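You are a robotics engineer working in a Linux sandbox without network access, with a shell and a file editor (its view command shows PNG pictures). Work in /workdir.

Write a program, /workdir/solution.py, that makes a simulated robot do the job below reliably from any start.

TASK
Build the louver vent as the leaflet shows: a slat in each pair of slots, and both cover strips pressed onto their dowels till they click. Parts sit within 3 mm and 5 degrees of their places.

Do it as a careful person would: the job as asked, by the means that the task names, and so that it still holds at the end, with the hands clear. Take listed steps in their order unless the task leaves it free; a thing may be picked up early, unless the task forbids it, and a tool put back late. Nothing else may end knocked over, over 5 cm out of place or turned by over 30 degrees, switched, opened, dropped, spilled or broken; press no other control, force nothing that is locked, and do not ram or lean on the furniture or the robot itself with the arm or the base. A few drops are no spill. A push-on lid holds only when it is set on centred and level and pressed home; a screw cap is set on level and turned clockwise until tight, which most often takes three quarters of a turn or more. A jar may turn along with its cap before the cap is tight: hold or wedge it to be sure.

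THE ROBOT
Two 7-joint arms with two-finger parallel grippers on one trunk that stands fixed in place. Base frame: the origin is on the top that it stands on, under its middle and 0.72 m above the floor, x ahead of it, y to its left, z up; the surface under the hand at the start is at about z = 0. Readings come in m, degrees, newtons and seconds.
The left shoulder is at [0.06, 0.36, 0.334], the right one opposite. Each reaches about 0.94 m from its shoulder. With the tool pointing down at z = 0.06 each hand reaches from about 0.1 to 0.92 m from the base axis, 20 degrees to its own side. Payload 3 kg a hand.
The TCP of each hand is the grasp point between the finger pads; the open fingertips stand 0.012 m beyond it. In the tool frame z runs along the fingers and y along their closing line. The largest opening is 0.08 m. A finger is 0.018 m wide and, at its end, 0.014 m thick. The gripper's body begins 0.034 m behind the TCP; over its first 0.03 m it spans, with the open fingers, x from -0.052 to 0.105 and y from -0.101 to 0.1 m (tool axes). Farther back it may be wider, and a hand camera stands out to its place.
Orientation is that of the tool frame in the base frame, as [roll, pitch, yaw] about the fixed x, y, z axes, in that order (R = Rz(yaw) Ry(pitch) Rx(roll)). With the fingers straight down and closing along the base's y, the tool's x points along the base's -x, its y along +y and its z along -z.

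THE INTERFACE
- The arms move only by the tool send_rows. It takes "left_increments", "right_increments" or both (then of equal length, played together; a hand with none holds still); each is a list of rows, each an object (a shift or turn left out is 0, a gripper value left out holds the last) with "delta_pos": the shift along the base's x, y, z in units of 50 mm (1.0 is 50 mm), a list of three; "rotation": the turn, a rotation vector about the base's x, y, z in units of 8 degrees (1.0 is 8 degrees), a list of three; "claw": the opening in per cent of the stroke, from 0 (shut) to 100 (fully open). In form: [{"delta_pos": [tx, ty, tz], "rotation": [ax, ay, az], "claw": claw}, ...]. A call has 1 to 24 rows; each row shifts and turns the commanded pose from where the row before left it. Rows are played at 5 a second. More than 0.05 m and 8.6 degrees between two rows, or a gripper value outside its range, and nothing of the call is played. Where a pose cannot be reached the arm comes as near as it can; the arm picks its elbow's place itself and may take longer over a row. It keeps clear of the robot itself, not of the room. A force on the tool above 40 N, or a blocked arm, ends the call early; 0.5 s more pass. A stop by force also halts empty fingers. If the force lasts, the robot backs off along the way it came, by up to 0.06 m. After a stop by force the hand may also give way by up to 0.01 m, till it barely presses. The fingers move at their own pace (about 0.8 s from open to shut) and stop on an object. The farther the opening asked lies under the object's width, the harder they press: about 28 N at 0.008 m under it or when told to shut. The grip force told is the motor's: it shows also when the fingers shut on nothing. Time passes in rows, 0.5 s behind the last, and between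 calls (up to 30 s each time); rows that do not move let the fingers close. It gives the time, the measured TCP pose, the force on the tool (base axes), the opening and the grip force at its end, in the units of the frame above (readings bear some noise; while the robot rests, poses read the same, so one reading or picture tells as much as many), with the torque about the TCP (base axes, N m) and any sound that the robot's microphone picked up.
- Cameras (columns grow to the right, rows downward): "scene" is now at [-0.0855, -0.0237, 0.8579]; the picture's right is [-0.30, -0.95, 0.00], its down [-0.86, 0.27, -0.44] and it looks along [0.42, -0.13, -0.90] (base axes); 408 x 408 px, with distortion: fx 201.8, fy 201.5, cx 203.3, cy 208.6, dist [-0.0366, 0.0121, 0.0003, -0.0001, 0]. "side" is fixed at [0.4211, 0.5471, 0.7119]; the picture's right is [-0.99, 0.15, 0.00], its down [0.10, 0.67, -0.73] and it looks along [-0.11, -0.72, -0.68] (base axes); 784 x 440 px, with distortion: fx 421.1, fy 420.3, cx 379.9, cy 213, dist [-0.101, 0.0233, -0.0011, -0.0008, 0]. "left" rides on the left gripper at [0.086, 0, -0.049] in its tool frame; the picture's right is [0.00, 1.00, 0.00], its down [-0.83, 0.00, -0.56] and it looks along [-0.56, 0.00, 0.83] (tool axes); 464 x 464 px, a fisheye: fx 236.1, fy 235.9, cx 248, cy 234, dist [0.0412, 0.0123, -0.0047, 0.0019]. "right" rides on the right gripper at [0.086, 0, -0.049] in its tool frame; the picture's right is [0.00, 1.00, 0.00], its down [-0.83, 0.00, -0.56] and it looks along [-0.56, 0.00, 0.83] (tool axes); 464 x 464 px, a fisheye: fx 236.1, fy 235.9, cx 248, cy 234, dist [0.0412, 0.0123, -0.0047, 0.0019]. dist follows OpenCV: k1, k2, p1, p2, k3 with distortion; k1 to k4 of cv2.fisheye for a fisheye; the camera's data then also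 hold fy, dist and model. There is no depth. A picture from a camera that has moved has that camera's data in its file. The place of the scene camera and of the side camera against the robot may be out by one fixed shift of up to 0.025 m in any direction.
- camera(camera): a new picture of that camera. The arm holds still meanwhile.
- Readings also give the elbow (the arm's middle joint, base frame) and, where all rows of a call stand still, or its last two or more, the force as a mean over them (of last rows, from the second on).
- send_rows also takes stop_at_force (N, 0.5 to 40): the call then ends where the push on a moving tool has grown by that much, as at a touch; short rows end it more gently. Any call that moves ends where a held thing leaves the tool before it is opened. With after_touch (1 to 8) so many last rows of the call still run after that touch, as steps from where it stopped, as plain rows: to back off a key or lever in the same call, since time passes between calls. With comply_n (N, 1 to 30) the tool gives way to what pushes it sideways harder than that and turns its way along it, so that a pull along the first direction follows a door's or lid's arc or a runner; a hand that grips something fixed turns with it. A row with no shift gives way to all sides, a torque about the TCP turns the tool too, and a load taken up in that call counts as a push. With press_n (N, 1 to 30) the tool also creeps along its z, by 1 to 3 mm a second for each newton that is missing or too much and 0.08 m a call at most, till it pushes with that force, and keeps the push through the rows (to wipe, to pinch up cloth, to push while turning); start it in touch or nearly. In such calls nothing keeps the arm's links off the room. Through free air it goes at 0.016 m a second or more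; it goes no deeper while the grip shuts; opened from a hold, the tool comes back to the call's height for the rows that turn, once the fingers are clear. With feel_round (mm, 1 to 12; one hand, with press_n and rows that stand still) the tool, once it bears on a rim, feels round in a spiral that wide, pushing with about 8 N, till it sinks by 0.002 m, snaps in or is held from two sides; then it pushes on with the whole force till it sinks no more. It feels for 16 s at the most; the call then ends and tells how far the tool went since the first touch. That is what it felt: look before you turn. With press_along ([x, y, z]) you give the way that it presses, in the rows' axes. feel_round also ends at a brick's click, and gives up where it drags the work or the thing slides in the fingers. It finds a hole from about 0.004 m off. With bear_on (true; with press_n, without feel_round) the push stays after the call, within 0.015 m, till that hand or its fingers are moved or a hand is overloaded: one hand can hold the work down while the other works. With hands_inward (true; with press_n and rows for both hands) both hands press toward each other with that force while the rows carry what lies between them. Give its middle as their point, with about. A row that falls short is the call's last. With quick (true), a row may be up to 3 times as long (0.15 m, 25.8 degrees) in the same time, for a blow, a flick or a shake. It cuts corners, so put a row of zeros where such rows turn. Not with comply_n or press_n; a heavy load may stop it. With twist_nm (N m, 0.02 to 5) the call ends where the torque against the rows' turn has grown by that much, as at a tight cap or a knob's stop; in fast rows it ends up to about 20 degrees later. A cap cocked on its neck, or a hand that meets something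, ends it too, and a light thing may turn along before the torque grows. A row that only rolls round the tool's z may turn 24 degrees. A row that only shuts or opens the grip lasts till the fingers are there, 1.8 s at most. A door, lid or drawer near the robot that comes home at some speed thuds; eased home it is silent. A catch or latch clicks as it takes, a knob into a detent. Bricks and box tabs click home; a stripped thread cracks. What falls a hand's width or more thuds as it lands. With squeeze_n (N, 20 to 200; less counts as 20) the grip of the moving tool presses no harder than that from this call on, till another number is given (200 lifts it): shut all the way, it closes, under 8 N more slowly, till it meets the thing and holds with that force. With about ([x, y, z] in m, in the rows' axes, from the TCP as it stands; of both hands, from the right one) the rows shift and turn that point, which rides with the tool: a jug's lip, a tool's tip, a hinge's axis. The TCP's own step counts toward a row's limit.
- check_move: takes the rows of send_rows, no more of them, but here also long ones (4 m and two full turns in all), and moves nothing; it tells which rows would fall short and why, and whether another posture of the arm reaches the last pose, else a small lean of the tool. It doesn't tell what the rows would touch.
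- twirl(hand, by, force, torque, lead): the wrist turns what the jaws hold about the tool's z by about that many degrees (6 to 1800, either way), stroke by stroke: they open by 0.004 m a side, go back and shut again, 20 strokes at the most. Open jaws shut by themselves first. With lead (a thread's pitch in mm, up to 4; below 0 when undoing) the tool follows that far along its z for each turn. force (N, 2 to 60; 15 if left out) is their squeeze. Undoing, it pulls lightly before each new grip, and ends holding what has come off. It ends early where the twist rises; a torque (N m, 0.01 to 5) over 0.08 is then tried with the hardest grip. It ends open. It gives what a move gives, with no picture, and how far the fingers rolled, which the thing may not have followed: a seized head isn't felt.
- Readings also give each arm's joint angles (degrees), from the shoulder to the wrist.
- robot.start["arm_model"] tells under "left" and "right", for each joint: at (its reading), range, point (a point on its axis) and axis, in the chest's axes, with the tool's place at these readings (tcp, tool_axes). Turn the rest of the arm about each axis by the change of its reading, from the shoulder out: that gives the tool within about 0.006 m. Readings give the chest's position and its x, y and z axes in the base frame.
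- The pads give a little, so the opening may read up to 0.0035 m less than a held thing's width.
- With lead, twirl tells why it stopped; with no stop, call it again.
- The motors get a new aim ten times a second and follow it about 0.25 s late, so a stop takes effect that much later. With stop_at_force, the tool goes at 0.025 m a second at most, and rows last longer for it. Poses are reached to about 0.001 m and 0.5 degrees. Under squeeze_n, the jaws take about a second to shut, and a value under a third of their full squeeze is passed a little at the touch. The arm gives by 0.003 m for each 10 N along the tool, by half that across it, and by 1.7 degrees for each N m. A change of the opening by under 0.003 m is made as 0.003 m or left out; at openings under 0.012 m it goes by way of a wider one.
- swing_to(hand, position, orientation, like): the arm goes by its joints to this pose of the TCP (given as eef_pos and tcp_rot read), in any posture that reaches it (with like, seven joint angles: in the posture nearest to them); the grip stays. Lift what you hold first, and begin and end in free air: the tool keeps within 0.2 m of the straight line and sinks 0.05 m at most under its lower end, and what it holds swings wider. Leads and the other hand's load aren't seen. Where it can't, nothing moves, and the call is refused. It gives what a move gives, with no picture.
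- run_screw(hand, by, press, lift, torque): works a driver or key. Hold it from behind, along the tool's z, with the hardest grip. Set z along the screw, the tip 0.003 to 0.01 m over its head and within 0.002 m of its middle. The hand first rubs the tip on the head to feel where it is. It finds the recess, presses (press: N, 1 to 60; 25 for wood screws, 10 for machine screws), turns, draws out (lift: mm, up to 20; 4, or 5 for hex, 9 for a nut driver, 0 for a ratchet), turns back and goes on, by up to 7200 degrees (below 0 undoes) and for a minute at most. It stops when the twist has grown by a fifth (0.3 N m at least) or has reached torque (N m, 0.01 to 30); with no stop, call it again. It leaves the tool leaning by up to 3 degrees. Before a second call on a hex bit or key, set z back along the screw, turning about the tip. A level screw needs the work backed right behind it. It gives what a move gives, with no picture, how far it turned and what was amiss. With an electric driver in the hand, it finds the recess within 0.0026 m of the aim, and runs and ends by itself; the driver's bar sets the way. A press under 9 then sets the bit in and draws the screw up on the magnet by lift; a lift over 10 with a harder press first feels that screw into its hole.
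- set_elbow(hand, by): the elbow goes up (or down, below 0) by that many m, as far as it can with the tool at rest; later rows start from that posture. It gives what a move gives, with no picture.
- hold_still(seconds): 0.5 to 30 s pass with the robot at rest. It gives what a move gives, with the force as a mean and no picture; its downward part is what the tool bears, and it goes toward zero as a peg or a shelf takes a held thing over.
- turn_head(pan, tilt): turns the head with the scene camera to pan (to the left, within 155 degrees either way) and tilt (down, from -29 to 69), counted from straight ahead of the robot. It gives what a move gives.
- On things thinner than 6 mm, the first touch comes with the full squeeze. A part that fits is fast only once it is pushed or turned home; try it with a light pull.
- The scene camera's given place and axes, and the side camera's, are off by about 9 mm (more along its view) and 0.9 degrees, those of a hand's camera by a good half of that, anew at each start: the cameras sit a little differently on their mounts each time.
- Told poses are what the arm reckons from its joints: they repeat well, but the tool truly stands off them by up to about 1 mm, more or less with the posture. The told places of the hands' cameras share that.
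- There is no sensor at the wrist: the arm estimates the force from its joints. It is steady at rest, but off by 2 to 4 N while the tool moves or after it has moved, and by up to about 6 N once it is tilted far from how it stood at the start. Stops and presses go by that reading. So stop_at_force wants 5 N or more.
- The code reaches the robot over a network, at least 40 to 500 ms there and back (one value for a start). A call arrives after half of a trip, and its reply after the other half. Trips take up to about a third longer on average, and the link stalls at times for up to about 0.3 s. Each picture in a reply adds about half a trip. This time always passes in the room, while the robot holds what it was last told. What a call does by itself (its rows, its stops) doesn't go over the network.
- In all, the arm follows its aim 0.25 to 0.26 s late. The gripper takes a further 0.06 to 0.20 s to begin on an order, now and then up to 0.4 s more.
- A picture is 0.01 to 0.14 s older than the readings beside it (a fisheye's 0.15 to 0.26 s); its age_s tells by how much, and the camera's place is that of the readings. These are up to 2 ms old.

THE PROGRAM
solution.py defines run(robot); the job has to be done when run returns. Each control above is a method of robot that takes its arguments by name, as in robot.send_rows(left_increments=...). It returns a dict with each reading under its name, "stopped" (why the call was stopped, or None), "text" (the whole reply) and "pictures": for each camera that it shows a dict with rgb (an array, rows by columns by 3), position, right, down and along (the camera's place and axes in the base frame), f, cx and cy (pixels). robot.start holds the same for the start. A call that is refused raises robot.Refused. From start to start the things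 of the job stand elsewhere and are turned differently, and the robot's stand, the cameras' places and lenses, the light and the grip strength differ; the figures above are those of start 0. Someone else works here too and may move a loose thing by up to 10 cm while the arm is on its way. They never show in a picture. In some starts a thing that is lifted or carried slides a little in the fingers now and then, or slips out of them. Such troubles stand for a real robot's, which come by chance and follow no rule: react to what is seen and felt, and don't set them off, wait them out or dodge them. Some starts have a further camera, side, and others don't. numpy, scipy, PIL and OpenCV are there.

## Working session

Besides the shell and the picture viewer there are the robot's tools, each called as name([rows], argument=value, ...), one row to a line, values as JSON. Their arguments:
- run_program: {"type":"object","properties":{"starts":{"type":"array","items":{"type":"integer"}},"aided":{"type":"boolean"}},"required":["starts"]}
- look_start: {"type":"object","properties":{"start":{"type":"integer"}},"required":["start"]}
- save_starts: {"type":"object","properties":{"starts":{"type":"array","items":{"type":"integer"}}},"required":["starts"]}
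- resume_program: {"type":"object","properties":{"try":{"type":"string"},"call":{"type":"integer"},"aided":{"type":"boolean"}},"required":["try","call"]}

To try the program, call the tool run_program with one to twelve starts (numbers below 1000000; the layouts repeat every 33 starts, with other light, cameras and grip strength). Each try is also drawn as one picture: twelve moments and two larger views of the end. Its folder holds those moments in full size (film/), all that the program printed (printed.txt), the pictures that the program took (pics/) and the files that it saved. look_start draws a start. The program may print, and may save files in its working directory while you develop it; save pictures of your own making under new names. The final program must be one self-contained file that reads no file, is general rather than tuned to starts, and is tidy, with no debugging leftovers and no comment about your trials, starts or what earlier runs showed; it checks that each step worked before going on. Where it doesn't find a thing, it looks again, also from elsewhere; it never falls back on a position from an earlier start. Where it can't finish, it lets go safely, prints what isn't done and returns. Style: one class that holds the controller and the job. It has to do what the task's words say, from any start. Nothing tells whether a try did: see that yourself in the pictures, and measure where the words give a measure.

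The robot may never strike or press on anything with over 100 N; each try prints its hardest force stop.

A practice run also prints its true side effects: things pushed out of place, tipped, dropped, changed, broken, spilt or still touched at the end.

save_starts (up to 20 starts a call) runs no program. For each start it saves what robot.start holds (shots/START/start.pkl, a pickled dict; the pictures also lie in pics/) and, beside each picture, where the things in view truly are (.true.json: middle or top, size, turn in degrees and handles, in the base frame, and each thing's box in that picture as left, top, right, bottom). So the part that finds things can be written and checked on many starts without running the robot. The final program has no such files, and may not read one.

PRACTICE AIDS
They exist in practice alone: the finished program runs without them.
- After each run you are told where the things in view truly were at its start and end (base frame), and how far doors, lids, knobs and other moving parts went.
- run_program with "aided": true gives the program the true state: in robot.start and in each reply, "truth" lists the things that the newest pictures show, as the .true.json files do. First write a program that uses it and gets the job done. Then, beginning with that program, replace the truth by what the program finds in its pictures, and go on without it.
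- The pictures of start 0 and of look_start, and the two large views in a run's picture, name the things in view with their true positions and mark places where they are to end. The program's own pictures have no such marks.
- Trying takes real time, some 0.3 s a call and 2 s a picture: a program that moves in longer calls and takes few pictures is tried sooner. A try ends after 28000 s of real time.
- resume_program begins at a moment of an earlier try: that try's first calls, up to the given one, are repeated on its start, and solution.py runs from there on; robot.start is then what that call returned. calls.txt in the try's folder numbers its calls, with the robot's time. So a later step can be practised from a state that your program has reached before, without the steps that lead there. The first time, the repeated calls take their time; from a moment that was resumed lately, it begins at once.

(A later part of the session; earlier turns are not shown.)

```bash
cd /workdir && cat src/50_job.py
```

```text
    # ---------------------------------------------------------------- knowing the bench

    def survey(self):
        """Pictures of the whole bench from both raised hands."""
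        for hand in HANDS * 2:
            self.park(hand, SURVEY)
        return [self.look(hand) for hand in HANDS]

    def looks(self, views=None):
        """Pictures of the bench for one search after another: from both raised hands, then from over its middle."""
        yield views or self.survey()
        for hand in HANDS:
            self.travel(hand, shift(0.36, self.arm[hand].shoulder[1] / 4, 0.42) @ DOWN @ turn("y", 20))
            yield [self.look(hand)]

    def find_frame(self, first_views):
        for views in self.looks(first_views):
            for place in self.search(views, (*MIDDLE, 0.025), 0.5, 0.005, range(0, 180, 4),
                                     self.frame_score, 0.45, (0.3, 0.2)):
                return at_height(place, 0)
        raise RuntimeError("the frame was not found")

    def know_frame(self, views=None):
        """Finds the frame and measures it with each hand, unless its place is known."""
        if not self.frames:
            self.frame = self.find_frame(views)
            for hand in HANDS * 3:
                if hand not in self.frames:
                    self.calibrate(hand)
        if not self.frames:
            raise RuntimeError("the frame could not be measured")

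    def calibrate(self, hand):
        """Measures the frame, and how the camera sits on the hand, from several sides."""
        ahead = shift(*self.frame[:3, 3]) @ turn("z", heading(self.away()))
        side, views = np.sign(self.arm[hand].shoulder[1]), []
        for y, z, yaw, roll in ((0, 0.24, 0, 0), (0.05, 0.14, -40, 0), (-0.05, 0.14, 40, 0), (0.07, 0.125, 0, -25)):
            spot = ahead @ shift(0, side * y, z) @ turn("z", side * yaw + self.chance.uniform(-5, 5))
            pose = spot @ turn("x", side * roll) @ DOWN @ turn("y", 10)
            if self.strain(hand, pose) < math.inf and self.travel(hand, pose):
                views.append(self.look(hand))
        top, angles = carry(self.frame, (0, 0, 0.025)), heading(self.frame[:, 0]) + np.arange(-6, 7)
        if found := views and self.search(views[:1], top, 0.05, 0.002, angles, self.frame_score, 0.3, (0.3, 0.2)):
            mount = self.mount[hand]
            fit = best_of(self.align(views, mount, at_height(found[0], 0) @ turn("z", flip)) for flip in (0, 180))
            self.mount[hand] = fit.mount if fit.met > 0.72 else mount
            if fit.met > 0.72:
                self.frame = self.frames[hand] = fit.pose

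    def align(self, views, mount, place):
        """Fits the frame from a rough place, and the camera's mount along with it."""
        hand, edges = views[0].hand, self.frame_edges()
        self.mount[hand] = mount
        sight = carry(place, (0, 0, FRAME_TOP)) - self.camera(views[0])[:3, 3]
        starts = [shift(*(0.004 * self.away() - depth * sight / sight[2])) @ place
                  for depth in np.arange(-0.02, 0.031, 0.005)]
        fit = best_of(self.fit(views[:1], edges, PALE, start, (0.004, 0.004, 0.004, 0.7, 0.7, 1)) for start in starts)
        self.mount[hand] = inv(views[0].tool) @ raised(self.camera(views[0]), -fit.pose[2, 3])
        for play in (0.003, 0.001):
            doubt = play, play, 0.0001, 0.02, 0.02, 100 * play
            fit = self.fit(views, edges, PALE, level(fit.pose, 0), doubt, (play, 170 * play))
            fit.mount = self.mount[hand] = self.mount[hand] @ fit.mount
        return fit

    def find_leaflet(self, first_views):
        """The middle of the leaflet's foot, with x away from the robot; if unseen, all behind the frame is avoided."""
        behind = shift(*self.frame[:3, 3]) @ turn("z", heading(self.away())) @ shift(FRAME_OUT[1] + 0.04)
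        angles, size = heading(self.away()) - np.arange(78, 103, 1.5), (LEAFLET[1], LEAFLET[0])
        for views in self.looks(first_views):
            for place in self.search(views, behind[:3, 3], 0.2, 0.004, angles, self.leaflet_score, 0.9, size):
                return place @ turn("z", 90)
        return behind

    def outline_bench(self, views):
        """Finds the leaflet and the bench's outline."""
        self.leaflet = self.find_leaflet(views)
        size, cell = 201, 0.01
        red = (self.overhead(views, (*MIDDLE, 0), size, cell)[..., 0] > 0.6).astype(np.uint8)
        red = cv2.morphologyEx(red, cv2.MORPH_OPEN, np.ones((3, 3)))
        patches = cv2.findContours(red, cv2.RETR_EXTERNAL, cv2.CHAIN_APPROX_NONE)[0]
        points = np.concatenate([patch for patch in patches if cv2.contourArea(patch) > 100])
        self.bench = ((cv2.convexHull(points) - (size - 1) / 2) * cell + MIDDLE).astype(np.float32)

    def inland(self, pose):
        """How far a place lies within the bench's outline."""
        return cv2.pointPolygonTest(self.bench, tuple(pose[:2, 3]), True)

    def on_bench(self, pose):
        """Whether a place is on the bench, and neither on the frame nor on or behind the leaflet."""
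        on_frame = (np.abs(carry(inv(self.frame), pose[:3, 3])[:2]) < (0.2, 0.13)).all()
        return not on_frame and self.in_sight(pose) and self.inland(pose) > 0.02

    def in_sight(self, pose):
        """Whether a place is neither at the leaflet's foot nor covered by it, as the robot sees it."""
        x, y, _ = carry(inv(self.leaflet), pose[:3, 3])
        return x < -0.022 or abs(y) > LEAFLET[1] / 2 + 0.02 + 0.6 * x

    def list_slats(self, views):
        """Finds the stands, and the slats in each of them with the help of a closer picture."""
        self.slats, angles = [], range(0, 180, 3)
        stands = self.search(views, (*MIDDLE, 0.035), 0.7, 0.008, angles[::5], self.stand_score, 0.15, (0.14, 0.14))
        for stand in list(filter(self.on_bench, stands))[:2]:
            centre = at_height(stand, SLAT_TOP)[:3, 3]
            close = self.look_round(centre, [(*self.chance.uniform(-0.015, 0.015, 2), 0.22)])
            least, size = 0.8 if close else 0.5, (0.13, 0.025)
            for place in self.search(views + close, centre, 0.15, 0.0015, angles, self.slat_score, least, size):
                if self.on_bench(place) and all(apart(place, known)[0] > 0.025 for known in self.slats):
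                    self.slats.append(place @ DOWN)
        self.grooves += [slat for slat in self.slats if all(apart(slat, groove)[0] > 0.02 for groove in self.grooves)]

    def list_strips(self, views):
        centre, angles = (*MIDDLE, STRIP[2]), range(0, 180, 2)
        found = self.search(views, centre, 0.7, 0.004, angles, self.strip_score, 0.7, (0.3, 0.024))
        self.strips = [place @ DOWN for place in found if self.on_bench(place)][:2 - len(self.covers)]

    def search_again(self, parts, lister):
        """Lists parts anew if none is known, looking from one place after another; tells whether any is known then."""
        for views in () if parts() else self.looks():
            lister(views)
            if parts():
                break
        return bool(parts())

    def sheets(self, inset=0.0):
        """The leaflet's two sides, as boxes (pose, size); an inset allows for the hand's rounded corners."""
        feet = (inset, 20), (LEAFLET[0] - inset, -20)
        return [(self.leaflet @ shift(x) @ turn("y", lean), (0, *LEAFLET[1:])) for x, lean in feet]

    def solids(self):
        """All that is known to stand on the bench, as boxes (pose, size)."""
        top, (x_out, y_out), (x_in, y_in) = raised(self.frame, FRAME_TOP) @ DOWN, FRAME_OUT, FRAME_IN
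        boxes = [(top @ shift(x, y, -DOWEL[2]), DOWEL) for x in (-DOWEL_X, DOWEL_X) for y in (-DOWEL_Y, DOWEL_Y)]
        for s in (-1, 1):
            boxes += [(top @ shift(0, s * (y_in + y_out) / 2), (2 * x_out, y_out - y_in, FRAME_TOP)),
                      (top @ shift(s * (x_in + x_out) / 2), (x_out - x_in, 2 * y_in, FRAME_TOP)),
                      (top @ shift(0, s * (y_out + 0.012), 0.016), (2 * x_out + 0.048, 0.024, 0.02)),
                      (top @ shift(s * (x_out + 0.012), 0, 0.016), (0.024, 2 * y_out, 0.02))]
        for groove in self.grooves:
            boxes += [(at_height(groove, z), (0.1, width, z)) for width, z in ((0.04, 0.012), (0.018, 0.024))]
        boxes += [(slat, SLAT) for slat in self.slats + self.slats_in()]
        return self.sheets(0.01) + boxes + [(strip, STRIP) for strip in self.strips + self.covers]

    @staticmethod
    def obstacles(part, boxes):
        """Points of the bench and of the boxes that are near a part, without that part itself."""
        bench = shift(*part[:2, 3]), (0.3, 0.3, 0)
        points = np.concatenate([block(pose, size) for pose, size in [bench, *boxes] if pose is not part])
        return points[np.linalg.norm(points - part[:3, 3], axis=1) < 0.26]

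    @staticmethod
    def clearance(tool, size, points):
        """The least gap between the points and the hand, as that comes in along its z and shuts on a part."""
        x, y, z = carry(inv(tool), points).T
        boxes = [(-0.034, 0.034, -1, 0.101, -0.034), (-0.052, 0.105, -1, 0.03, -0.034)]
        boxes += [(-0.009, 0.009, 0.58 * size[1], OPENING[size] / 2 + thickness, reach)
                  for thickness, reach in ((0.0145, FINGERTIP - 0.005), (0.022, -0.006), (0.029, -0.016))]
        return min(np.max([left - x, x - right, inner - np.abs(y), np.abs(y) - outer, z - reach], axis=0).min()
                   for left, right, inner, outer, reach in boxes)

    # ---------------------------------------------------------------- taking a part

    def choose(self, parts, size, places):
        """The easiest way to bring one of the parts to its place: which hand, and where on the part it grips."""
        options, best = [], SimpleNamespace(cost=math.inf)
        for part in parts:
            boxes, room = (self.sheets(), 0.013) if parts is self.slats else (self.solids(), 0.003)
            points = self.obstacles(part, boxes)
            for (rank, grip), flip in itertools.product(GRIPS[size], (0, 180)):
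                grasp = part @ turn("z", flip) @ inv(grip)
                gap = self.clearance(grasp, size, points)
                for hand in self.frames if gap > -0.001 else ():
                    effort = rank + 400 * max(room - gap, 0) + 0.2 * (hand in self.parked)
                    for distance, rotation in (apart(pose, grasp) for tried, pose in self.barred if tried == hand):
                        effort += 2 * (distance < 0.006 and rotation < 5) + 0.4 * (distance < 0.08)
                    for extra, place in places(grip, part):
                        cost = effort + extra + np.dot(apart(grasp @ grip, place), (2, 1 / 150))
                        options.append(SimpleNamespace(cost=cost, hand=hand, part=part, size=size,
                                                       grip=grip, grasp=grasp, place=place, groove=None))
        for option in sorted(options, key=lambda item: item.cost):
            for pose in (option.grasp, option.place @ inv(option.grip)):
                if option.cost < best.cost:
                    option.cost += self.strain(option.hand, pose, at_height(pose, max(pose[2, 3], SWING)))
            if option.cost < best.cost:
                best = option
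        return best if best.cost < math.inf else None

    def holds(self, hand, size):
        return abs(self.opening(hand) - size[1] + 0.001) < 0.003

    def fetch(self, plan, locate=None):
        """Goes over the planned part, measures it if told how to, and takes it; tells whether it is held."""
        hand, part = plan.hand, plan.grasp @ plan.grip
        self.barred.append((hand, plan.grasp))
        self.grip(hand, OPENING[plan.size])
        if not self.travel(hand, shift(*-HOVER[plan.size] * part[:3, 2]) @ plan.grasp):
            return False
        if locate and (part := locate(self.look(hand), part)) is None:
            return False
        plan.grasp = part @ inv(plan.grip)
        if not self.take(plan):
            return False
        self.barred, self.tried = [], []
        return True

    def take(self, plan):
        """Comes down on a part, shuts the fingers and lifts it; lets go again if it is not held."""
        hand, size, grasp, back = plan.hand, plan.size, plan.grasp, -plan.part[:3, 2]
        hover, near = shift(*HOVER[size] * back) @ grasp, shift(*0.021 * back) @ grasp
        if self.move(hand, hover) and self.move(hand, near, step=0.005, stop_at_force=10):
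            self.settle(hand, near, 0.001)
            self.move(hand, shift(*-0.021 * back) @ self.aim[hand], step=0.005, stop_at_force=10)
        if apart(self.tool(hand), grasp)[0] < 0.0055:
            self.grip(hand, 0)
            if self.opening(hand) > 0.003 and self.draw_out(plan) and self.holds(hand, size):
                return True
            self.grip(hand, OPENING[size])
        self.move(hand, shift(*0.03 * back) @ self.aim[hand], step=0.015)
        return False

    def draw_out(self, plan):
        """Lifts a gripped part; one in a slot is drawn along that, and toward its higher end to free the lower."""
        x, y, z = np.abs(carry(inv(self.frame), block(plan.grasp @ plan.grip, plan.size))).T
        if ((x < FRAME_IN[0]) & (np.abs(y - FRAME_IN[1] - 0.006) < 0.004) & (z < FRAME_TOP - 0.003)).any():
            slot, length = self.frame[:3, 0] + self.frame[:3, 2], plan.part[:3, 0]
            ways, force = [0.011 * slot, 0.035 * slot + np.clip(0.4 * length[2], -0.03, 0.03) * length], 20
        elif self.holds(plan.hand, plan.size):
            ways, force = [(0, 0, 0.02)], 10
        else:
            return False
        path = [shift(*way) @ self.aim[plan.hand] for way in ways]
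        return self.move(plan.hand, *path, step=0.005, stop_at_force=force)

    def measure_held(self, view, size, grip):
        """How a part sits in the fingers; it may have slid, and swung round by its weight or as it was drawn out."""
        def measure(pose):
            swing = 0.7 + 50 * abs(grip[0, 3])
            for doubt in ((0.002, 0.0005, 0.003, 0.3, swing, 0.4), (0.001, 0.0003, 0.002, 0.2, 0.7, 0.2)):
                edges = self.strip_edges() if size == STRIP else self.near_outline(view, pose, size)
                fit = self.fit([view], edges, LIGHT if size == STRIP else BROWN, pose, doubt)
                pose = fit.pose
            return fit

        fit = measure(view.tool @ grip)
        if fit.met < (0.5 if size == SLAT else 0.7):
            pitches = (0, 5, -5, 10, -10, 15, -15) if size == SLAT else np.array([0, 6, 12, 20]) * -np.sign(grip[0, 3])
            slides = itertools.product(pitches, (0, -0.007, 0.007), (0, 0.005, -0.005))
            fit = best_of(measure(view.tool @ turn("y", pitch) @ grip @ shift(x, 0, z)) for pitch, x, z in slides)
        return fit

    def measure_frame(self, view):
        """The frame's pose in a close view; if it is not there, what was known of its place is dropped."""
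        known = self.frames.get(view.hand, self.frame)
< truncated lines 254-503 >
...ef recover_slat(self):
        """Picks up the slat that got away, or brings it nearer to that; gives the plan for it, or None."""
        flat, self.lost = self.find_stray(FLAT, self.lost), None
        berth = None if flat is None else self.berth_of(flat)
        if berth is not None and berth < len(self.empty):
            self.empty.pop(berth)
        elif flat is None or berth is not None:
            self.slats = []
        else:
            plan = self.by_faces(flat) or self.choose([flat], FLAT, self.flat_places)
            hemmed_in = plan is None and any(apart(flat, slat)[0] < 0.09 for slat in self.slats)
            if hemmed_in and all(apart(flat, other)[0] > 0.02 for other in self.put_off):
                self.put_off.append(flat)
            elif self.fetch_or_drag(FLAT, flat, plan):
                if passed := plan if plan.size == SLAT else self.hand_over(plan):
                    return passed
                self.lay_down(plan)
        return None

    # ---------------------------------------------------------------- the slats

    @staticmethod
    def home(frame, slot):
        """The pose of a slat that is all the way in its slots."""
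        middle = frame @ shift(HOME_X - slot * SLOT_PITCH, 0, HOME_Z)
        return middle @ turn("y", 45) @ turn("z", 90) @ DOWN @ shift(z=-SLAT[2] / 2)

    def slats_in(self):
        return [self.home(self.frame, slot) for slot in range(SLOTS) if slot not in self.empty]

    def mouth(self, frame, tilt, side):
        """A slat that leans by tilt, with its lower edge just inside the mouths of the next pair of slots."""
        edge = frame @ shift(FIRST_MOUTH - self.empty[0] * SLOT_PITCH - 0.0039, 0, FRAME_TOP - 0.0047)
        return edge @ turn("y", tilt) @ turn("z", 90 * side) @ DOWN @ shift(z=-SLAT[2])

    def lean(self, grip, side, taken=None):
        """The most that a slat can lean at its slots before the hand's body nears the frame or a standing slat."""
        tops = [carry(slat, np.linspace((-0.08, 0, 0), (0.08, 0, 0), 9)) for slat in self.slats if slat is not taken]
        for tilt in range(32, 14, -1):
            tool = self.mouth(self.frame, tilt, side) @ inv(grip)
            x, y, z = carry(inv(tool), np.reshape(tops, (-1, 3))).T
            struck = ((np.abs(x - 0.025) < 0.085) & (np.abs(y) < 0.106) & (z < -0.028)).any()
            if carry(tool, BODY_POINTS)[:, 2].min() > FRAME_TOP + 0.003 and not struck:
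                break
        return tilt

    def slat_places(self, grip, slat=None):
        tilts = {side: self.lean(grip, side, slat) for side in (-1, 1)}
        return [(max(30 - tilt, 0) / 8, self.mouth(self.frame, tilt, side)) for side, tilt in tilts.items()]

    def locate_slat(self, view, expected):
        """The standing slat at an expected place, measured, or None."""
        angles, doubt = heading(expected[:, 0]) + np.arange(-9, 10, 1.5), (0.002, 0.001, 0.0002, 0.05, 0.05, 1)
        for place in self.search([view], expected[:3, 3], 0.02, 0.001, angles, self.slat_score, 0.6, (0.13, 0.025)):
            poses = [place @ OVER @ shift(x) for x in (0, -0.007, 0.007)]
            fit = best_of(self.fit([view], self.outline(view, pose, SLAT), WOOD, pose, doubt) for pose in poses)
            if fit.met > 0.35:
                return level(fit.pose, SLAT_TOP) @ OVER
        return None

    def fetch_slat(self):
        """Takes a slat from a stand and gives its plan. Failing, it lists them anew or looks round, by turns."""
        known = self.search_again(lambda: self.slats, self.list_slats)
        plan = known and self.choose(self.slats, SLAT, self.slat_places)
        if not plan:
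            self.lost = self.put_off.pop() if self.put_off else self.suspect_place(FLAT)
            return None
        self.slats = [slat for slat in self.slats if slat is not plan.part]
        if self.fetch(plan, self.locate_slat):
            plan.groove = plan.grasp @ plan.grip
            error = shift(*between(plan.part, plan.groove)[0])
            for poses in (self.slats, self.grooves):
                poses[:] = [error @ pose if apart(pose, plan.part)[0] < 0.18 else pose for pose in poses]
            return plan
        self.tried.append(self.as_flat(plan.part))
        if len(self.tried) % 2:
            self.slats = []
        else:
            self.lost = self.tried[-1]
        return None

    def slat_stage(self, hand, side, grip):
        """Where a slat is looked at: above its slots, with its near end in front of the plain top of the rail."""
        eye = carry(inv(grip), self.mount[hand][:3, 3])
        behind = max(eye[0] + (SLAT[0] / 2 - eye[0]) * (SLAT[2] + 0.02 - eye[2]) / (z - eye[2]) for z in (0, SLAT[2]))
        mouth = self.mouth(self.frame, self.lean(grip, side), side)
        return shift(*-0.012 * self.frame[:3, 0]) @ mouth @ shift(np.clip(behind, 0.075, 0.096) - behind, 0, -0.027)

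    def insert_slat(self, plan):
        """Sets the held slat's edge into the mouths, easing an end that catches; tells whether it was let go there."""
        hand, side = plan.hand, np.sign(plan.place[:3, 0] @ -self.frame[:3, 1])
        stage = functools.partial(self.slat_stage, hand, side)
        goal = stage(plan.grip)
        origin, end = (carry(inv(self.frame), pose[:3, 3])[0] for pose in (self.aim[hand], goal))
        entry = shift(*(math.copysign(0.21, origin) - end) * self.frame[:3, 0]) @ goal
        path = [entry, goal] if abs(origin) > 0.21 and self.strain(hand, entry @ inv(plan.grip)) < math.inf else [goal]
        planned, view = plan.grip, self.bring(plan, *path) and self.present(plan, stage)
        if not view or abs((inv(planned) @ plan.grip)[2, 3]) > 0.005 or (frame := self.measure_frame(view)) is None:
            return False
        mouth = self.mouth(frame, self.lean(plan.grip, side), side)
        self.settle(hand, mouth @ shift(z=-0.012) @ inv(plan.grip))
        inward, above, free = mouth[:3, 2], self.aim[hand], self.force(hand)
        lowered = self.holds(hand, SLAT) and self.move(hand, shift(*0.014 * inward) @ above, step=0.004)
        if lowered and (push := self.force(hand) - free) @ inward < -4:
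            aside, deeper = math.copysign(0.0018, push @ mouth[:3, 0]) * mouth[:3, 0], shift(*0.0005 * inward)
            shares = -0.5, -1, -1, -1, 0, 1, 1, 1, 0.25, 0.25
            self.move(hand, *(shift(*share * aside) @ deeper @ self.aim[hand] for share in shares))
        entered = lowered and np.linalg.norm(self.force(hand) - free) < 9
        if entered:
            self.grip(hand, 0.012)
            self.send(hand, [{}])
        self.move(hand, shift(*-0.01 * inward) @ above, step=0.01)
        return entered

    def slat_height(self, view, slot):
        """How far up its slots a slat stands, or None if its upper edge is not seen all along them."""
        if (frame := self.measure_frame(view)) is None:
            return None
        home, lifts = self.home(frame, slot), np.arange(-0.001, 0.009, 0.00025)
        face = self.project(view, carry(home, np.linspace((-0.055, 0.003, 0.016), (0.055, 0.003, 0.016), 20)))[None]
        if np.mean(self.sample(view.red, face) > 0.5) > 0.2:
            return None
        poses = np.array([home @ shift(z=-lift) for lift in lifts])
        edges = np.array(self.edge((-0.066, -0.003, CHAMFER), (0.066, -0.003, CHAMFER), 36, (0, 1, 0)))
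        quarters = self.contrast(view, poses, edges, 1.2).reshape(len(lifts), 4, -1).mean(axis=2)
        return lifts[quarters.argmax(axis=0)].max() if quarters.max(axis=0).min() > 0.3 else None

    def slat_is_home(self, hand):
        """Looks down on the newest slat, and pushes it along its slots if it has stopped short."""
        slot, tilted = self.empty[0], self.aim[hand]
        over = shift(*-0.04 * self.frame[:3, 0]) @ at_height(tilted, SWING)
        for pushes in range(4):
            self.move(hand, raised(self.aim[hand], 0.02), over)
            height = self.slat_height(self.look(hand), slot)
            if height is not None and height < 0.0019:
                return True
            if height is None or pushes == 3:
                break
            top = self.home(self.frames.get(hand, self.frame), slot)
            upright = [tilted[:3, 0] * (1, 1, 0), tilted[:3, 1] * (1, 1, 0), (0, 0, -1)]
            push = rigid(upright, (*top[:2, 3], FRAME_TOP + FINGERTIP))
            self.grip(hand, 0)
            if self.strain(hand, push) < math.inf and self.move(hand, raised(push, 0.04)):
                self.move(hand, shift(*-0.014 * top[:3, 2]) @ push, push, step=0.003, stop_at_force=10)
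        self.lost = self.as_flat(self.home(self.frame, slot))
        return False

    def build_slats(self):
        for _ in range(SLOTS + 30):
            self.know_frame()
            plan = self.fetch_slat() if self.lost is None else self.recover_slat()
            if plan and not self.insert_slat(plan):
                self.lay_down(plan)
            elif plan and self.slat_is_home(plan.hand):
                self.empty.pop(0)
            if not self.empty:
                return
        raise RuntimeError("a slat would not go in")

    # ---------------------------------------------------------------- the cover strips

    @staticmethod
    def seat(frame, rail, flip):
        return frame @ shift(0, rail * DOWEL_Y, FRAME_TOP + STRIP[2]) @ turn("z", flip) @ DOWN

    def locate_strip(self, view, expected):
        """The strip on the bench at an expected place, measured, or None."""
        angles, doubt = heading(expected[:, 0]) + np.arange(-6, 7), (0.004, 0.002, 0.0005, 0.1, 0.1, 1)
        for place in self.search([view], expected[:3, 3], 0.025, 0.002, angles, self.strip_score, 0.3, (0.3, 0.024)):
            fit = self.fit([view], self.strip_edges(), LIGHT, place @ OVER, doubt)
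            if fit.met > 0.45:
                return level(fit.pose, STRIP[2]) @ OVER
        return None

    def strip_places(self, rail, *_):
        return [(0, self.seat(self.frame, rail, flip)) for flip in (0, 180)]

    def fetch_strip(self, rail):
        """Takes a strip from the bench and gives its plan. Failing, it lists them anew or looks round, by turns."""
        if not self.search_again(lambda: self.strips, self.list_strips):
            self.lost = self.suspect_place(STRIP)
            return None
        plan = self.choose(self.strips, STRIP, functools.partial(self.strip_places, rail))
        strip = plan.part if plan else self.strips[0]
        self.strips = [other for other in self.strips if other is not strip]
        if self.fetch_or_drag(STRIP, strip, plan, self.locate_strip):
            return plan
        if len(self.tried) % 2:
            self.strips, self.lost = [], None
        return None

    def recover_strip(self, rail):
        """Picks up the strip that got away, or brings it nearer to that; gives the plan for it, or None."""
        strip, self.lost = self.find_stray(STRIP, self.lost), None
        if strip is None:
            self.strips = []
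            return None
        # A shallower grip keeps the fingertips above the edges of the rails.
        plan = self.choose([raised(strip, 0.0015)], STRIP, functools.partial(self.strip_places, rail))
        return plan if self.fetch_or_drag(STRIP, strip, plan) else None

    def set_strip(self, plan, rail):
        """Lowers the held strip over both dowels, feeling for them if need be; gives its seat if it is left there."""
        hand, flip = plan.hand, 180 * (plan.place[:3, 0] @ self.frame[:3, 0] > 0)
        stage, self.heard = shift(*-0.052 * rail * self.frame[:3, 1]) @ raised(plan.place, 0.022), ""
        for _ in range(3):
            view = self.bring(plan, stage) and self.present(plan, lambda _: stage)
            if not view or (frame := self.measure_frame(view)) is None:
                break
            seat = self.seat(frame, rail, flip)
            tool = seat @ inv(plan.grip)
            self.move(hand, raised(self.aim[hand], 0.018), raised(tool, 0.04), raised(tool, 0.022), step=0.015)
            if not self.holds(hand, STRIP):
                break
            self.settle(hand, raised(tool, 0.015), 0.0003)
            if self.holds(hand, STRIP):
                self.move(hand, raised(self.aim[hand], -0.0155), step=0.003, stop_at_force=10)
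            for _ in range(2):
                if self.holds(hand, STRIP) and self.tool(hand)[2, 3] > tool[2, 3] + 0.003:
                    self.bear(hand, [{}] * 5, 8, feel_round=3)
            move, rotation = between(tool, self.tool(hand))
            down = np.linalg.norm(move[:2]) < 0.0027 and move[2] < 0.003 and abs(rotation[2]) < 1
            if down or not self.holds(hand, STRIP):
                self.grip(hand, OPENING[STRIP])
                self.lift_off(hand)
                return seat
            self.lift_off(hand)
        return None

    def press_strip(self, hand, seat):
        """Presses a strip down with shut fingertips until it clicks; one that rides on top of a dowel is not forced."""
        self.grip(hand, 0)
        for along in (0, 0.1, -0.1, 0):
            touch = seat @ shift(along, 0, -FINGERTIP)
            self.move(hand, raised(touch, 0.016), step=0.02)
            self.move(hand, raised(touch, -0.008), step=0.003, stop_at_force=8)
            self.bear(hand, [{}] * 9, 16, comply_n=4)
            seated = abs(self.tool(hand)[2, 3] - touch[2, 3]) < 0.004
            for force in (24, 30, 5) if seated else ():
                self.bear(hand, [{}] * 9, force, comply_n=4)
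            self.lift_off(hand)
            if seated and ("snap" in self.heard or "click" in self.heard):
                return True
            if not seated:
                break
        self.lost = seat
        return False

    def build_strips(self):
        far = round(self.away() @ self.frame[:3, 1])
        for rail in (far, -far):
            for _ in range(12):
                self.know_frame()
                plan = self.fetch_strip(rail) if self.lost is None else self.recover_strip(rail)
                seat = plan and self.set_strip(plan, rail)
                if plan and seat is None:
                    self.lay_down(plan)
                elif plan and self.press_strip(plan.hand, seat):
                    self.covers.append(seat)
                    break
            else:
                raise RuntimeError("a cover strip would not go on")

    # ---------------------------------------------------------------- the job

    def run(self):
        try:
            views = self.survey()
            self.know_frame(views)
            self.outline_bench(views)
            self.list_slats(views)
            self.list_strips(views)
            self.build_slats()
            self.build_strips()
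        except RuntimeError as reason:
            print(f"Not finished, {reason}.")
            print(f"{len(self.empty)} slats and {2 - len(self.covers)} cover strips are not in place.")
        for hand in HANDS:
            self.park(hand)


def run(robot):
    LouverJob(robot).run()
```

```bash
cd /workdir && cat ev.py; python3 ev.py 046_start105 @680-900 | cut -c1-220 | head -120
```

```text
import sys,re
run=sys.argv[1]; pat=sys.argv[2] if len(sys.argv)>2 else r'!!|stopped'; b=int(sys.argv[3]) if len(sys.argv)>3 else 2; a=int(sys.argv[4]) if len(sys.argv)>4 else 0
L=open(f'/workdir/runs/{run}/events.txt').read().split('\n')
if pat[0]=='@':
    t0,t1=map(float,pat[1:].split('-')); keep=set(); t=0
    for i,l in enumerate(L):
        m=re.match(r'(\d+\.\d)',l)
        if m: t=float(m.group(1))
        if t0<=t<=t1: keep.add(i)
else: keep={k for i,l in enumerate(L) if re.search(pat,l) for k in range(i-b,i+a+1)}
last=-1
for i in sorted(keep):
    if 0<=i<len(L):
        l=L[i]
        if re.match(r'[\d.]+ look<',l): continue
        l=l.replace('; the commanded pose is now the measured one','').replace('swing<swing','swing').replace(', ',',').replace('.0,',',').replace('.0]',']')
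        l=re.sub(r'\s+',' ',l)
        print(('\n' if i>last+2 and last>=0 else '')+l[:230]); last=i
682.4 move<present<insert_slat l [410.8,29.3,91.7] [-154.5,-25.2,-12.3] F=[1.3,-3.7,0.2] o=0.0046 q=[54,18,-3,136,-60,41,-84] 
683.2 look#68 present left
 fit n=112 met=0.93 [-0.3 -0. -0.7] [ 0.1 -0.1 -0.1]
 fit n=112 met=0.93 [-0.1 0. -0.2] [ 0. -0. -0.]
 fit n=390 met=0.97 [-0.1 -0.6 0.5] [-0.1 -0. 0. ]
685.0 move<settle<insert_slat l [421.7,21,77.5] [-155,-25,-12] F=[-2.6,-4.4,2.3] o=0.0046 q=[53,21,-3,134,-60,40,-84] 
686.2 move<settle<insert_slat l [421.7,22.4,75] [-154.9,-25.5,-12.1] F=[-2.5,-4.4,-0.1] o=0.0046 q=[54,22,-4,134,-61,39,-82] 
687.4 move<settle<insert_slat l [422.1,21.5,76.1] [-154.9,-25.5,-12] F=[-5,-3.4,-0.3] o=0.0046 q=[54,22,-4,134,-61,40,-83] 
688.6 move<settle<insert_slat l [422.2,21.3,75.7] [-155,-24.9,-12] F=[-7.2,-2.4,1.6] o=0.0046 q=[53,22,-3,133,-60,39,-84] 
690.0 move<insert_slat<build_slats l [421.6,20.4,69.9] [-155.2,-25.1,-12.5] F=[-5.5,-11.2,16.9] o=0.0047 q=[53,23,-4,133,-61,39,-83] 
690.9 move<insert_slat<build_slats l [423.2,22.9,74.2] [-154.7,-24.5,-12.3] F=[-8.5,-4.3,-5.2] o=0.0046 q=[53,22,-3,133,-60,39,-84] 
!! insert_slat x
692.1 move<withdraw<bring l [427.5,25,104.3] [-154.8,-24.9,-12.3] F=[-0.2,-3.5,-8.9] o=0.0047 q=[52,18,-3,135,-58,41,-88] 
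693.4 move<sweep<<genexpr> l [411.1,6.7,106.7] [-159.3,-25.8,7.8] F=[-1.3,1.2,-0.2] o=0.0 q=[53,19,0,130,-45,48,-78] ['stopped in row 4 (left hand): the held thing left the tool']
!! SLIP
!! sweep x
694.4 move<withdraw<look_round l [411,7.3,125] [-159.3,-25.8,7.8] F=[0,-3.4,-1.7] o=0.0 q=[53,17,0,131,-44,50,-80] 
696.2 grip<look_round<find_stray l [410.9,7.2,124.8] [-159.3,-25.8,7.8] F=[-0.2,-3.4,-1.6] o=0.08 q=[53,17,0,131,-44,50,-80] 
699.6 swing<travel<look_round l [445.6,14,220] [-179.8,-19.8,179.8] F=[1.5,-0.2,-0.8] o=0.08 q=[42,11,-4,119,14,66,30] 
700.7 move<travel<look_round l [491.4,14.7,219.9] [-179.9,-20.1,179.7] F=[-0.2,-2,-1.6] o=0.08 q=[36,17,-1,111,12,69,28] 
701.5 look#69 look_round left
702.8 move<withdraw<travel l [444.9,15.3,219.7] [-179.9,-19.9,179.7] F=[1.5,1.3,-2.9] o=0.08 q=[38,11,0,120,13,66,30] 
704.8 swing<travel<look_round l [445.9,124.2,160.1] [-179.9,-20,179.7] F=[-0.7,-1.4,-0.5] o=0.08 q=[32,9,-4,133,12,56,20] 
706.0 move<travel<look_round l [491.9,123.9,160.4] [-179.9,-20.1,179.7] F=[0.1,-2,-2.3] o=0.08 q=[26,14,0,125,10,60,19] 
706.8 look#70 look_round left
708.1 move<withdraw<travel l [445.9,123.7,159.9] [-179.9,-19.9,179.7] F=[-0.7,-0.7,-0.2] o=0.08 q=[28,9,1,133,11,56,20] 
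710.0 swing<travel<look_round l [401.8,15.4,159.9] [-179.9,-20,179.7] F=[-0.8,1.4,-2.5] o=0.08 q=[41,12,1,128,16,56,30] 
711.5 look#71 look_round left
713.3 swing<travel<look_round l [444.8,-95.5,160.1] [-179.9,-20,179.7] F=[-0.2,3.4,-1.9] o=0.08 q=[45,28,1,104,16,63,37] 
714.5 move<travel<look_round l [490.5,-95.3,159.6] [-179.9,-20.1,179.7] F=[-0.4,-1.7,0.3] o=0.08 q=[43,33,0,96,15,67,35] 
715.3 look#72 look_round left
!! stray#72
727.2 grip<fetch<fetch_or_drag l [490.4,-95.3,159.7] [-179.9,-20,179.7] F=[-0.4,-1.8,0.1] o=0.0259 q=[43,33,0,96,15,67,35] 
728.4 move<withdraw<travel l [444.3,-95.7,160.4] [-179.8,-19.9,179.7] F=[-0.7,0.6,-2.4] o=0.0259 q=[45,28,1,104,15,63,37] 
732.8 swing<travel<fetch l [440.9,23.3,125.2] [-150.7,0.9,1.4] F=[0.5,-1.9,-1.7] o=0.0259 q=[44,23,3,118,-22,64,-118] 
734.0 move<travel<fetch l [440.3,22.7,88.4] [-150.6,0.9,1.4] F=[1.3,-1.9,0.5] o=0.0259 q=[44,28,3,117,-23,60,-116] 
734.8 move<take<fetch l [440.2,23,88] [-150.6,0.9,1.4] F=[1.3,-1.1,0.1] o=0.0259 q=[44,28,3,118,-23,60,-116] 
736.2 move<take<fetch l [439.7,30.1,74.4] [-151,0.7,1.3] F=[-0.5,-2.6,6.6] o=0.0257 q=[44,28,3,119,-24,58,-115] 
737.4 move<settle<take l [439.7,30.2,74.4] [-151,0.8,1.3] F=[-1.1,-3.3,6.4] o=0.0257 q=[44,28,3,119,-24,58,-115] 
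738.7 move<take<fetch l [439.8,29.9,74.2] [-151.2,0.9,1.1] F=[-0.5,-4.3,1] o=0.0259 q=[44,28,3,119,-24,58,-116] ["stopped in row 3 (left hand): the force on the tool changed by as much as was asked; the commanded pose no
739.7 move<take<fetch l [440.9,16,100.5] [-150.6,0.9,1.6] F=[1.3,-0.2,-1.2] o=0.0259 q=[44,27,4,116,-22,62,-116] 
!! take x
740.7 move<withdraw<look_round l [441.2,16.2,125.2] [-150.7,0.8,1.6] F=[-0.2,-1.7,-0.8] o=0.0259 q=[44,24,4,116,-22,65,-117] 
741.9 grip<look_round<find_stray l [441.1,16.1,125.1] [-150.7,0.8,1.6] F=[-0.2,-1.7,-0.8] o=0.08 q=[44,24,4,116,-22,65,-117] 
746.0 swing<travel<look_round l [445.6,56.9,220] [-179.9,-19.8,179.9] F=[0.9,-1.4,-1.9] o=0.08 q=[37,8,-3,124,13,65,27] 
747.2 move<travel<look_round l [498.4,57.1,219.4] [180,-20,179.7] F=[-0.1,-0.8,-1] o=0.08 q=[32,14,0,114,11,69,26] 
748.0 look#73 look_round left
749.4 move<withdraw<travel l [445.3,57.1,219.9] [180,-19.8,179.8] F=[0.9,0.3,-1.5] o=0.08 q=[33,7,1,124,12,65,28] 
751.2 swing<travel<look_round l [446.5,166.5,160] [180,-19.9,179.7] F=[1.1,0.6,-2] o=0.08 q=[27,6,-3,137,10,56,17] 
753.2 move<travel<look_round l [499.5,166.2,160.2] [180,-19.9,179.7] F=[-1,-1.6,-0.6] o=0.08 q=[22,13,0,127,8,59,16] 
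754.0 look#74 look_round left
755.4 move<withdraw<travel l [445.7,167,159.8] [180,-19.9,179.7] F=[0.3,0,-1] o=0.08 q=[23,6,1,137,9,56,17] 
756.7 swing<travel<look_round l [408.6,57.1,160.4] [179.9,-20,179.7] F=[1.5,0,-2.1] o=0.08 q=[36,9,1,133,14,55,27] 
757.5 look#75 look_round left
759.2 swing<travel<look_round l [444.9,-53.1,160.1] [180,-20,179.7] F=[-0.4,0.3,-1] o=0.08 q=[43,23,0,112,15,61,34] 
760.4 move<travel<look_round l [498.1,-52.9,159.9] [180,-20,179.7] F=[0.3,-0.2,-0.9] o=0.08 q=[41,29,-1,101,14,66,32] 
761.1 look#76 look_round left
!! stray#76
771.4 grip<fetch<fetch_or_drag r [340.2,-359.8,660.1] [179.9,-20,-179.9] F=[-0.1,-1.3,1.9] o=0.0256 q=[0,-24,0,90,0,133,0] 
772.5 move<withdraw<park l [444.6,-52.7,160.6] [-179.9,-19.8,179.8] F=[0.2,1.2,-1.3] o=0.08 q=[43,23,1,112,15,61,34] 
775.1 swing<park<travel l [339.2,360,661] [-179.8,-19.9,179.9] F=[0.8,-0.6,-3.3] o=0.08 q=[0,-24,0,90,0,133,0] 
778.5 swing<travel<fetch r [442.2,24.3,125.2] [151.5,-1.9,-179.2] F=[0,1.2,1.4] o=0.0256 q=[42,16,3,134,64,23,-15] 
779.7 move<travel<fetch r [442.2,24.2,88.5] [151.5,-1.9,-179.2] F=[0.3,-0.3,0.7] o=0.0256 q=[40,22,5,132,71,20,-22] 
780.5 move<take<fetch r [442,24,88.6] [151.5,-1.9,-179.2] F=[0.2,-0.3,0.8] o=0.0256 q=[40,22,5,132,71,20,-22] 
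782.1 move<take<fetch r [442,32.2,75.8] [151.6,-1.9,-179.2] F=[0,0.7,0.5] o=0.0254 q=[40,25,6,130,72,19,-23] ["stopped in row 4 (right hand): the force on the tool changed by as much as was asked; the commanded pose now 
783.3 move<take<fetch r [442.3,17.4,102] [151.6,-1.9,-179.2] F=[-1.3,0.6,-0.8] o=0.0256 q=[40,20,5,133,69,21,-20] 
!! take x
784.3 move<withdraw<look_round r [442.3,17.2,124.6] [151.6,-1.9,-179.2] F=[-1.2,0.1,-0.6] o=0.0256 q=[41,16,4,135,64,23,-15] 
785.5 grip<look_round<find_stray r [442.4,17.2,124.6] [151.6,-1.9,-179.2] F=[-1.2,0.2,-0.6] o=0.08 q=[41,16,4,135,64,23,-15] 
787.5 swing<travel<look_round r [445.3,57.8,220.6] [-179.7,-20.1,179.7] F=[1.4,0.2,-0.4] o=0.08 q=[44,19,0,109,15,68,36] 
788.7 move<travel<look_round r [499.9,57.5,219.7] [-179.8,-20.2,179.8] F=[1.1,-0.8,1] o=0.08 q=[41,26,-2,98,14,73,34] 
789.5 look#77 look_round right
790.9 move<withdraw<travel r [445.2,57.4,220] [-179.9,-19.9,179.7] F=[1.6,-0.9,1.6] o=0.08 q=[43,19,0,109,15,68,36] 
793.0 swing<travel<look_round r [445.9,167.1,160] [180,-19.9,179.7] F=[2.1,1.3,1.5] o=0.08 q=[49,37,1,90,16,67,42] 
794.9 move<travel<look_round r [500.4,167.5,160] [180,-19.9,179.7] F=[2.9,-0.8,1.8] o=0.08 q=[46,44,0,77,15,73,41] 
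795.7 look#78 look_round right
797.0 move<withdraw<travel r [445.5,167.3,160.5] [180,-19.8,179.7] F=[1,-1.1,0.9] o=0.08 q=[49,36,2,90,15,67,43] 
798.6 swing<travel<look_round r [409.4,57.5,160.6] [179.9,-19.9,179.7] F=[1.6,0.8,1] o=0.08 q=[45,20,1,117,16,58,36] 
799.4 look#79 look_round right
800.8 swing<travel<look_round r [445.2,-52.8,160.1] [179.9,-19.9,179.7] F=[1.8,0.9,1.3] o=0.08 q=[34,14,1,126,13,57,26] 
802.0 move<travel<look_round r [498.7,-52.8,159.9] [-179.9,-20,179.7] F=[1.3,-0.7,1.7] o=0.08 q=[32,20,-1,116,12,62,25] 
802.8 look#80 look_round right
!! stray#80
!! drag
814.2 grip<drag<fetch_or_drag r [498.5,-52.6,159.9] [180,-19.9,179.7] F=[1.3,-0.8,1.7] o=0.0 q=[32,20,-1,116,12,61,25] 
815.4 move<withdraw<travel r [445.3,-52.6,160.3] [180,-19.7,179.7] F=[2.1,-1,1.8] o=0.0 q=[34,14,1,126,13,57,27] 
819.9 swing<travel<drag r [440.9,57.6,124.5] [179.9,0.3,0.4] F=[0.3,0.3,0.1] o=0.0 q=[45,21,3,124,-2,35,-132] 
821.1 move<travel<drag r [442,58.4,71.9] [-180,0.3,0.2] F=[-1.5,0,0.3] o=0.0 q=[44,28,3,123,-3,29,-131] 
822.6 move<drag<fetch_or_drag r [441.7,58.3,64.2] [179.9,0.2,0.3] F=[-1.4,-0.7,0.9] o=0.0 q=[44,29,3,123,-3,28,-131] ["stopped in row 5 (right hand): the force on the tool changed by as much as was asked; the commanded p
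825.6 bear<drag<fetch_or_drag r [479.2,80.9,45.3] [179.9,0.3,0.3] F=[-0.3,-0.7,0.3] o=0.0 q=[43,36,3,113,-3,31,-132] 
826.4 move<lift_off<drag r [480,81.1,75.2] [-180,0.2,0.2] F=[0.5,-0.4,-0.1] o=0.0 q=[43,33,4,114,-3,34,-132] 
827.8 move<withdraw<look_round r [445.1,80.8,125.6] [-179.9,0,0.3] F=[0.3,-0.8,0.4] o=0.0 q=[43,24,6,120,-4,37,-129] 
829.4 grip<look_round<find_stray r [445.3,80.9,125.5] [180,0.1,0.3] F=[0.2,-0.8,0.4] o=0.08 q=[43,24,6,120,-4,37,-129] 
834.0 swing<travel<look_round r [445.6,81.3,220.2] [-179.8,-20,179.4] F=[0.1,-0.4,1.5] o=0.08 q=[46,21,-2,105,16,69,38] 
835.2 move<travel<look_round r [505.8,81.2,219.7] [-179.8,-20,179.5] F=[-0.6,0,1.7] o=0.08 q=[43,29,-3,93,15,74,35] 
836.0 look#81 look_round right
837.4 move<withdraw<travel r [445.8,80.6,219.9] [-179.8,-19.8,179.4] F=[0.6,0.7,1.1] o=0.08 q=[46,21,-1,105,15,69,38] 
838.9 swing<travel<look_round r [446,191,159.5] [-179.8,-20,179.5] F=[1.7,0.4,0] o=0.08 q=[50,40,2,84,15,70,45] 
840.0 move<travel<look_round r [505.4,190.5,159.5] [-179.8,-20,179.5] F=[0,-1.5,0.5] o=0.08 q=[46,48,1,69,14,77,43] 
840.8 look#82 look_round right
842.2 move<withdraw<travel r [445.9,190.5,159.8] [-179.8,-19.9,179.4] F=[1.4,-0.4,1.5] o=0.08 q=[49,40,2,84,15,69,45] 
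843.8 swing<travel<look_round r [415.3,81.4,160.7] [-180,-19.9,179.5] F=[0.6,0.4,1.9] o=0.08 q=[46,23,2,112,16,60,38] 
844.5 look#83 look_round right
845.8 swing<travel<look_round r [445.4,-29.1,160] [180,-19.9,179.5] F=[0.9,0.2,0.8] o=0.08 q=[39,16,-2,123,15,58,28] 
847.0 move<travel<look_round r [505,-28.8,160.5] [-179.8,-20,179.5] F=[-0.2,-0.2,1.1] o=0.08 q=[36,23,-3,112,13,63,26] 
847.8 look#84 look_round right
!! stray#84
858.9 grip<fetch<fetch_or_drag l [340,359.5,660.5] [-179.8,-20,179.8] F=[-0.1,-0.4,-3.7] o=0.0263 q=[0,-24,0,90,0,133,0] 
860.1 move<withdraw<park r [444.4,-28.3,160.4] [-179.9,-19.8,179.5] F=[2.3,0.5,2.3] o=0.08 q=[38,16,-1,123,14,58,28] 
862.7 swing<park<travel r [339.6,-359.7,659.9] [179.8,-19.8,-180] F=[0.8,0.5,-0.3] o=0.08 q=[0,-24,0,90,0,133,0] 
866.0 swing<travel<fetch l [445.3,-19.3,125] [160,-2.8,92.7] F=[2,-1.1,-0.2] o=0.0263 q=[43,16,2,134,-45,25,-3] 
867.3 move<travel<fetch l [484.6,-19.5,109.8] [160.1,-2.8,92.7] F=[-1.6,-2.4,-1.4] o=0.0263 q=[41,22,1,128,-44,24,-6] 
868.1 move<take<fetch l [484.4,-19.4,109.6] [160.1,-2.8,92.7] F=[-1.6,-2.3,-1.5] o=0.0263 q=[41,22,1,128,-44,24,-6] 
869.5 move<take<fetch l [491.3,-18.6,91.6] [160.1,-2.8,92.7] F=[-3.2,-0.5,-2.1] o=0.0263 q=[41,25,0,127,-46,22,-5] 
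870.7 move<settle<take l [490.8,-18.4,91.5] [160.1,-2.7,92.7] F=[-0.6,-0.1,-1.5] o=0.0263 q=[41,25,0,127,-46,22,-5] 
871.8 move<settle<take l [490.8,-18.1,91.4] [160.1,-2.3,92.2] F=[-0.7,-0.1,0.7] o=0.0263 q=[41,25,0,127,-46,21,-5] 
873.0 move<settle<take l [491.2,-18.8,91.2] [160.2,-2.3,92.7] F=[-0.1,-0.2,-1] o=0.0263 q=[41,25,0,127,-46,21,-4] 
874.2 move<settle<take l [490.3,-18.5,91.3] [160.1,-2.8,92.7] F=[0.5,-1.1,-0.9] o=0.0263 q=[41,25,0,127,-46,22,-4] 
875.8 move<take<fetch l [498.2,-17.2,72.6] [160.1,-2.7,92.8] F=[-0.3,-1.7,0.4] o=0.0262 q=[41,28,-1,125,-48,20,-3] 
877.0 grip<take<fetch l [498,-17.2,71.7] [160.1,-2.7,92.7] F=[-0.7,-1,-0.1] o=0.0 q=[41,28,-1,125,-48,20,-3] 
```

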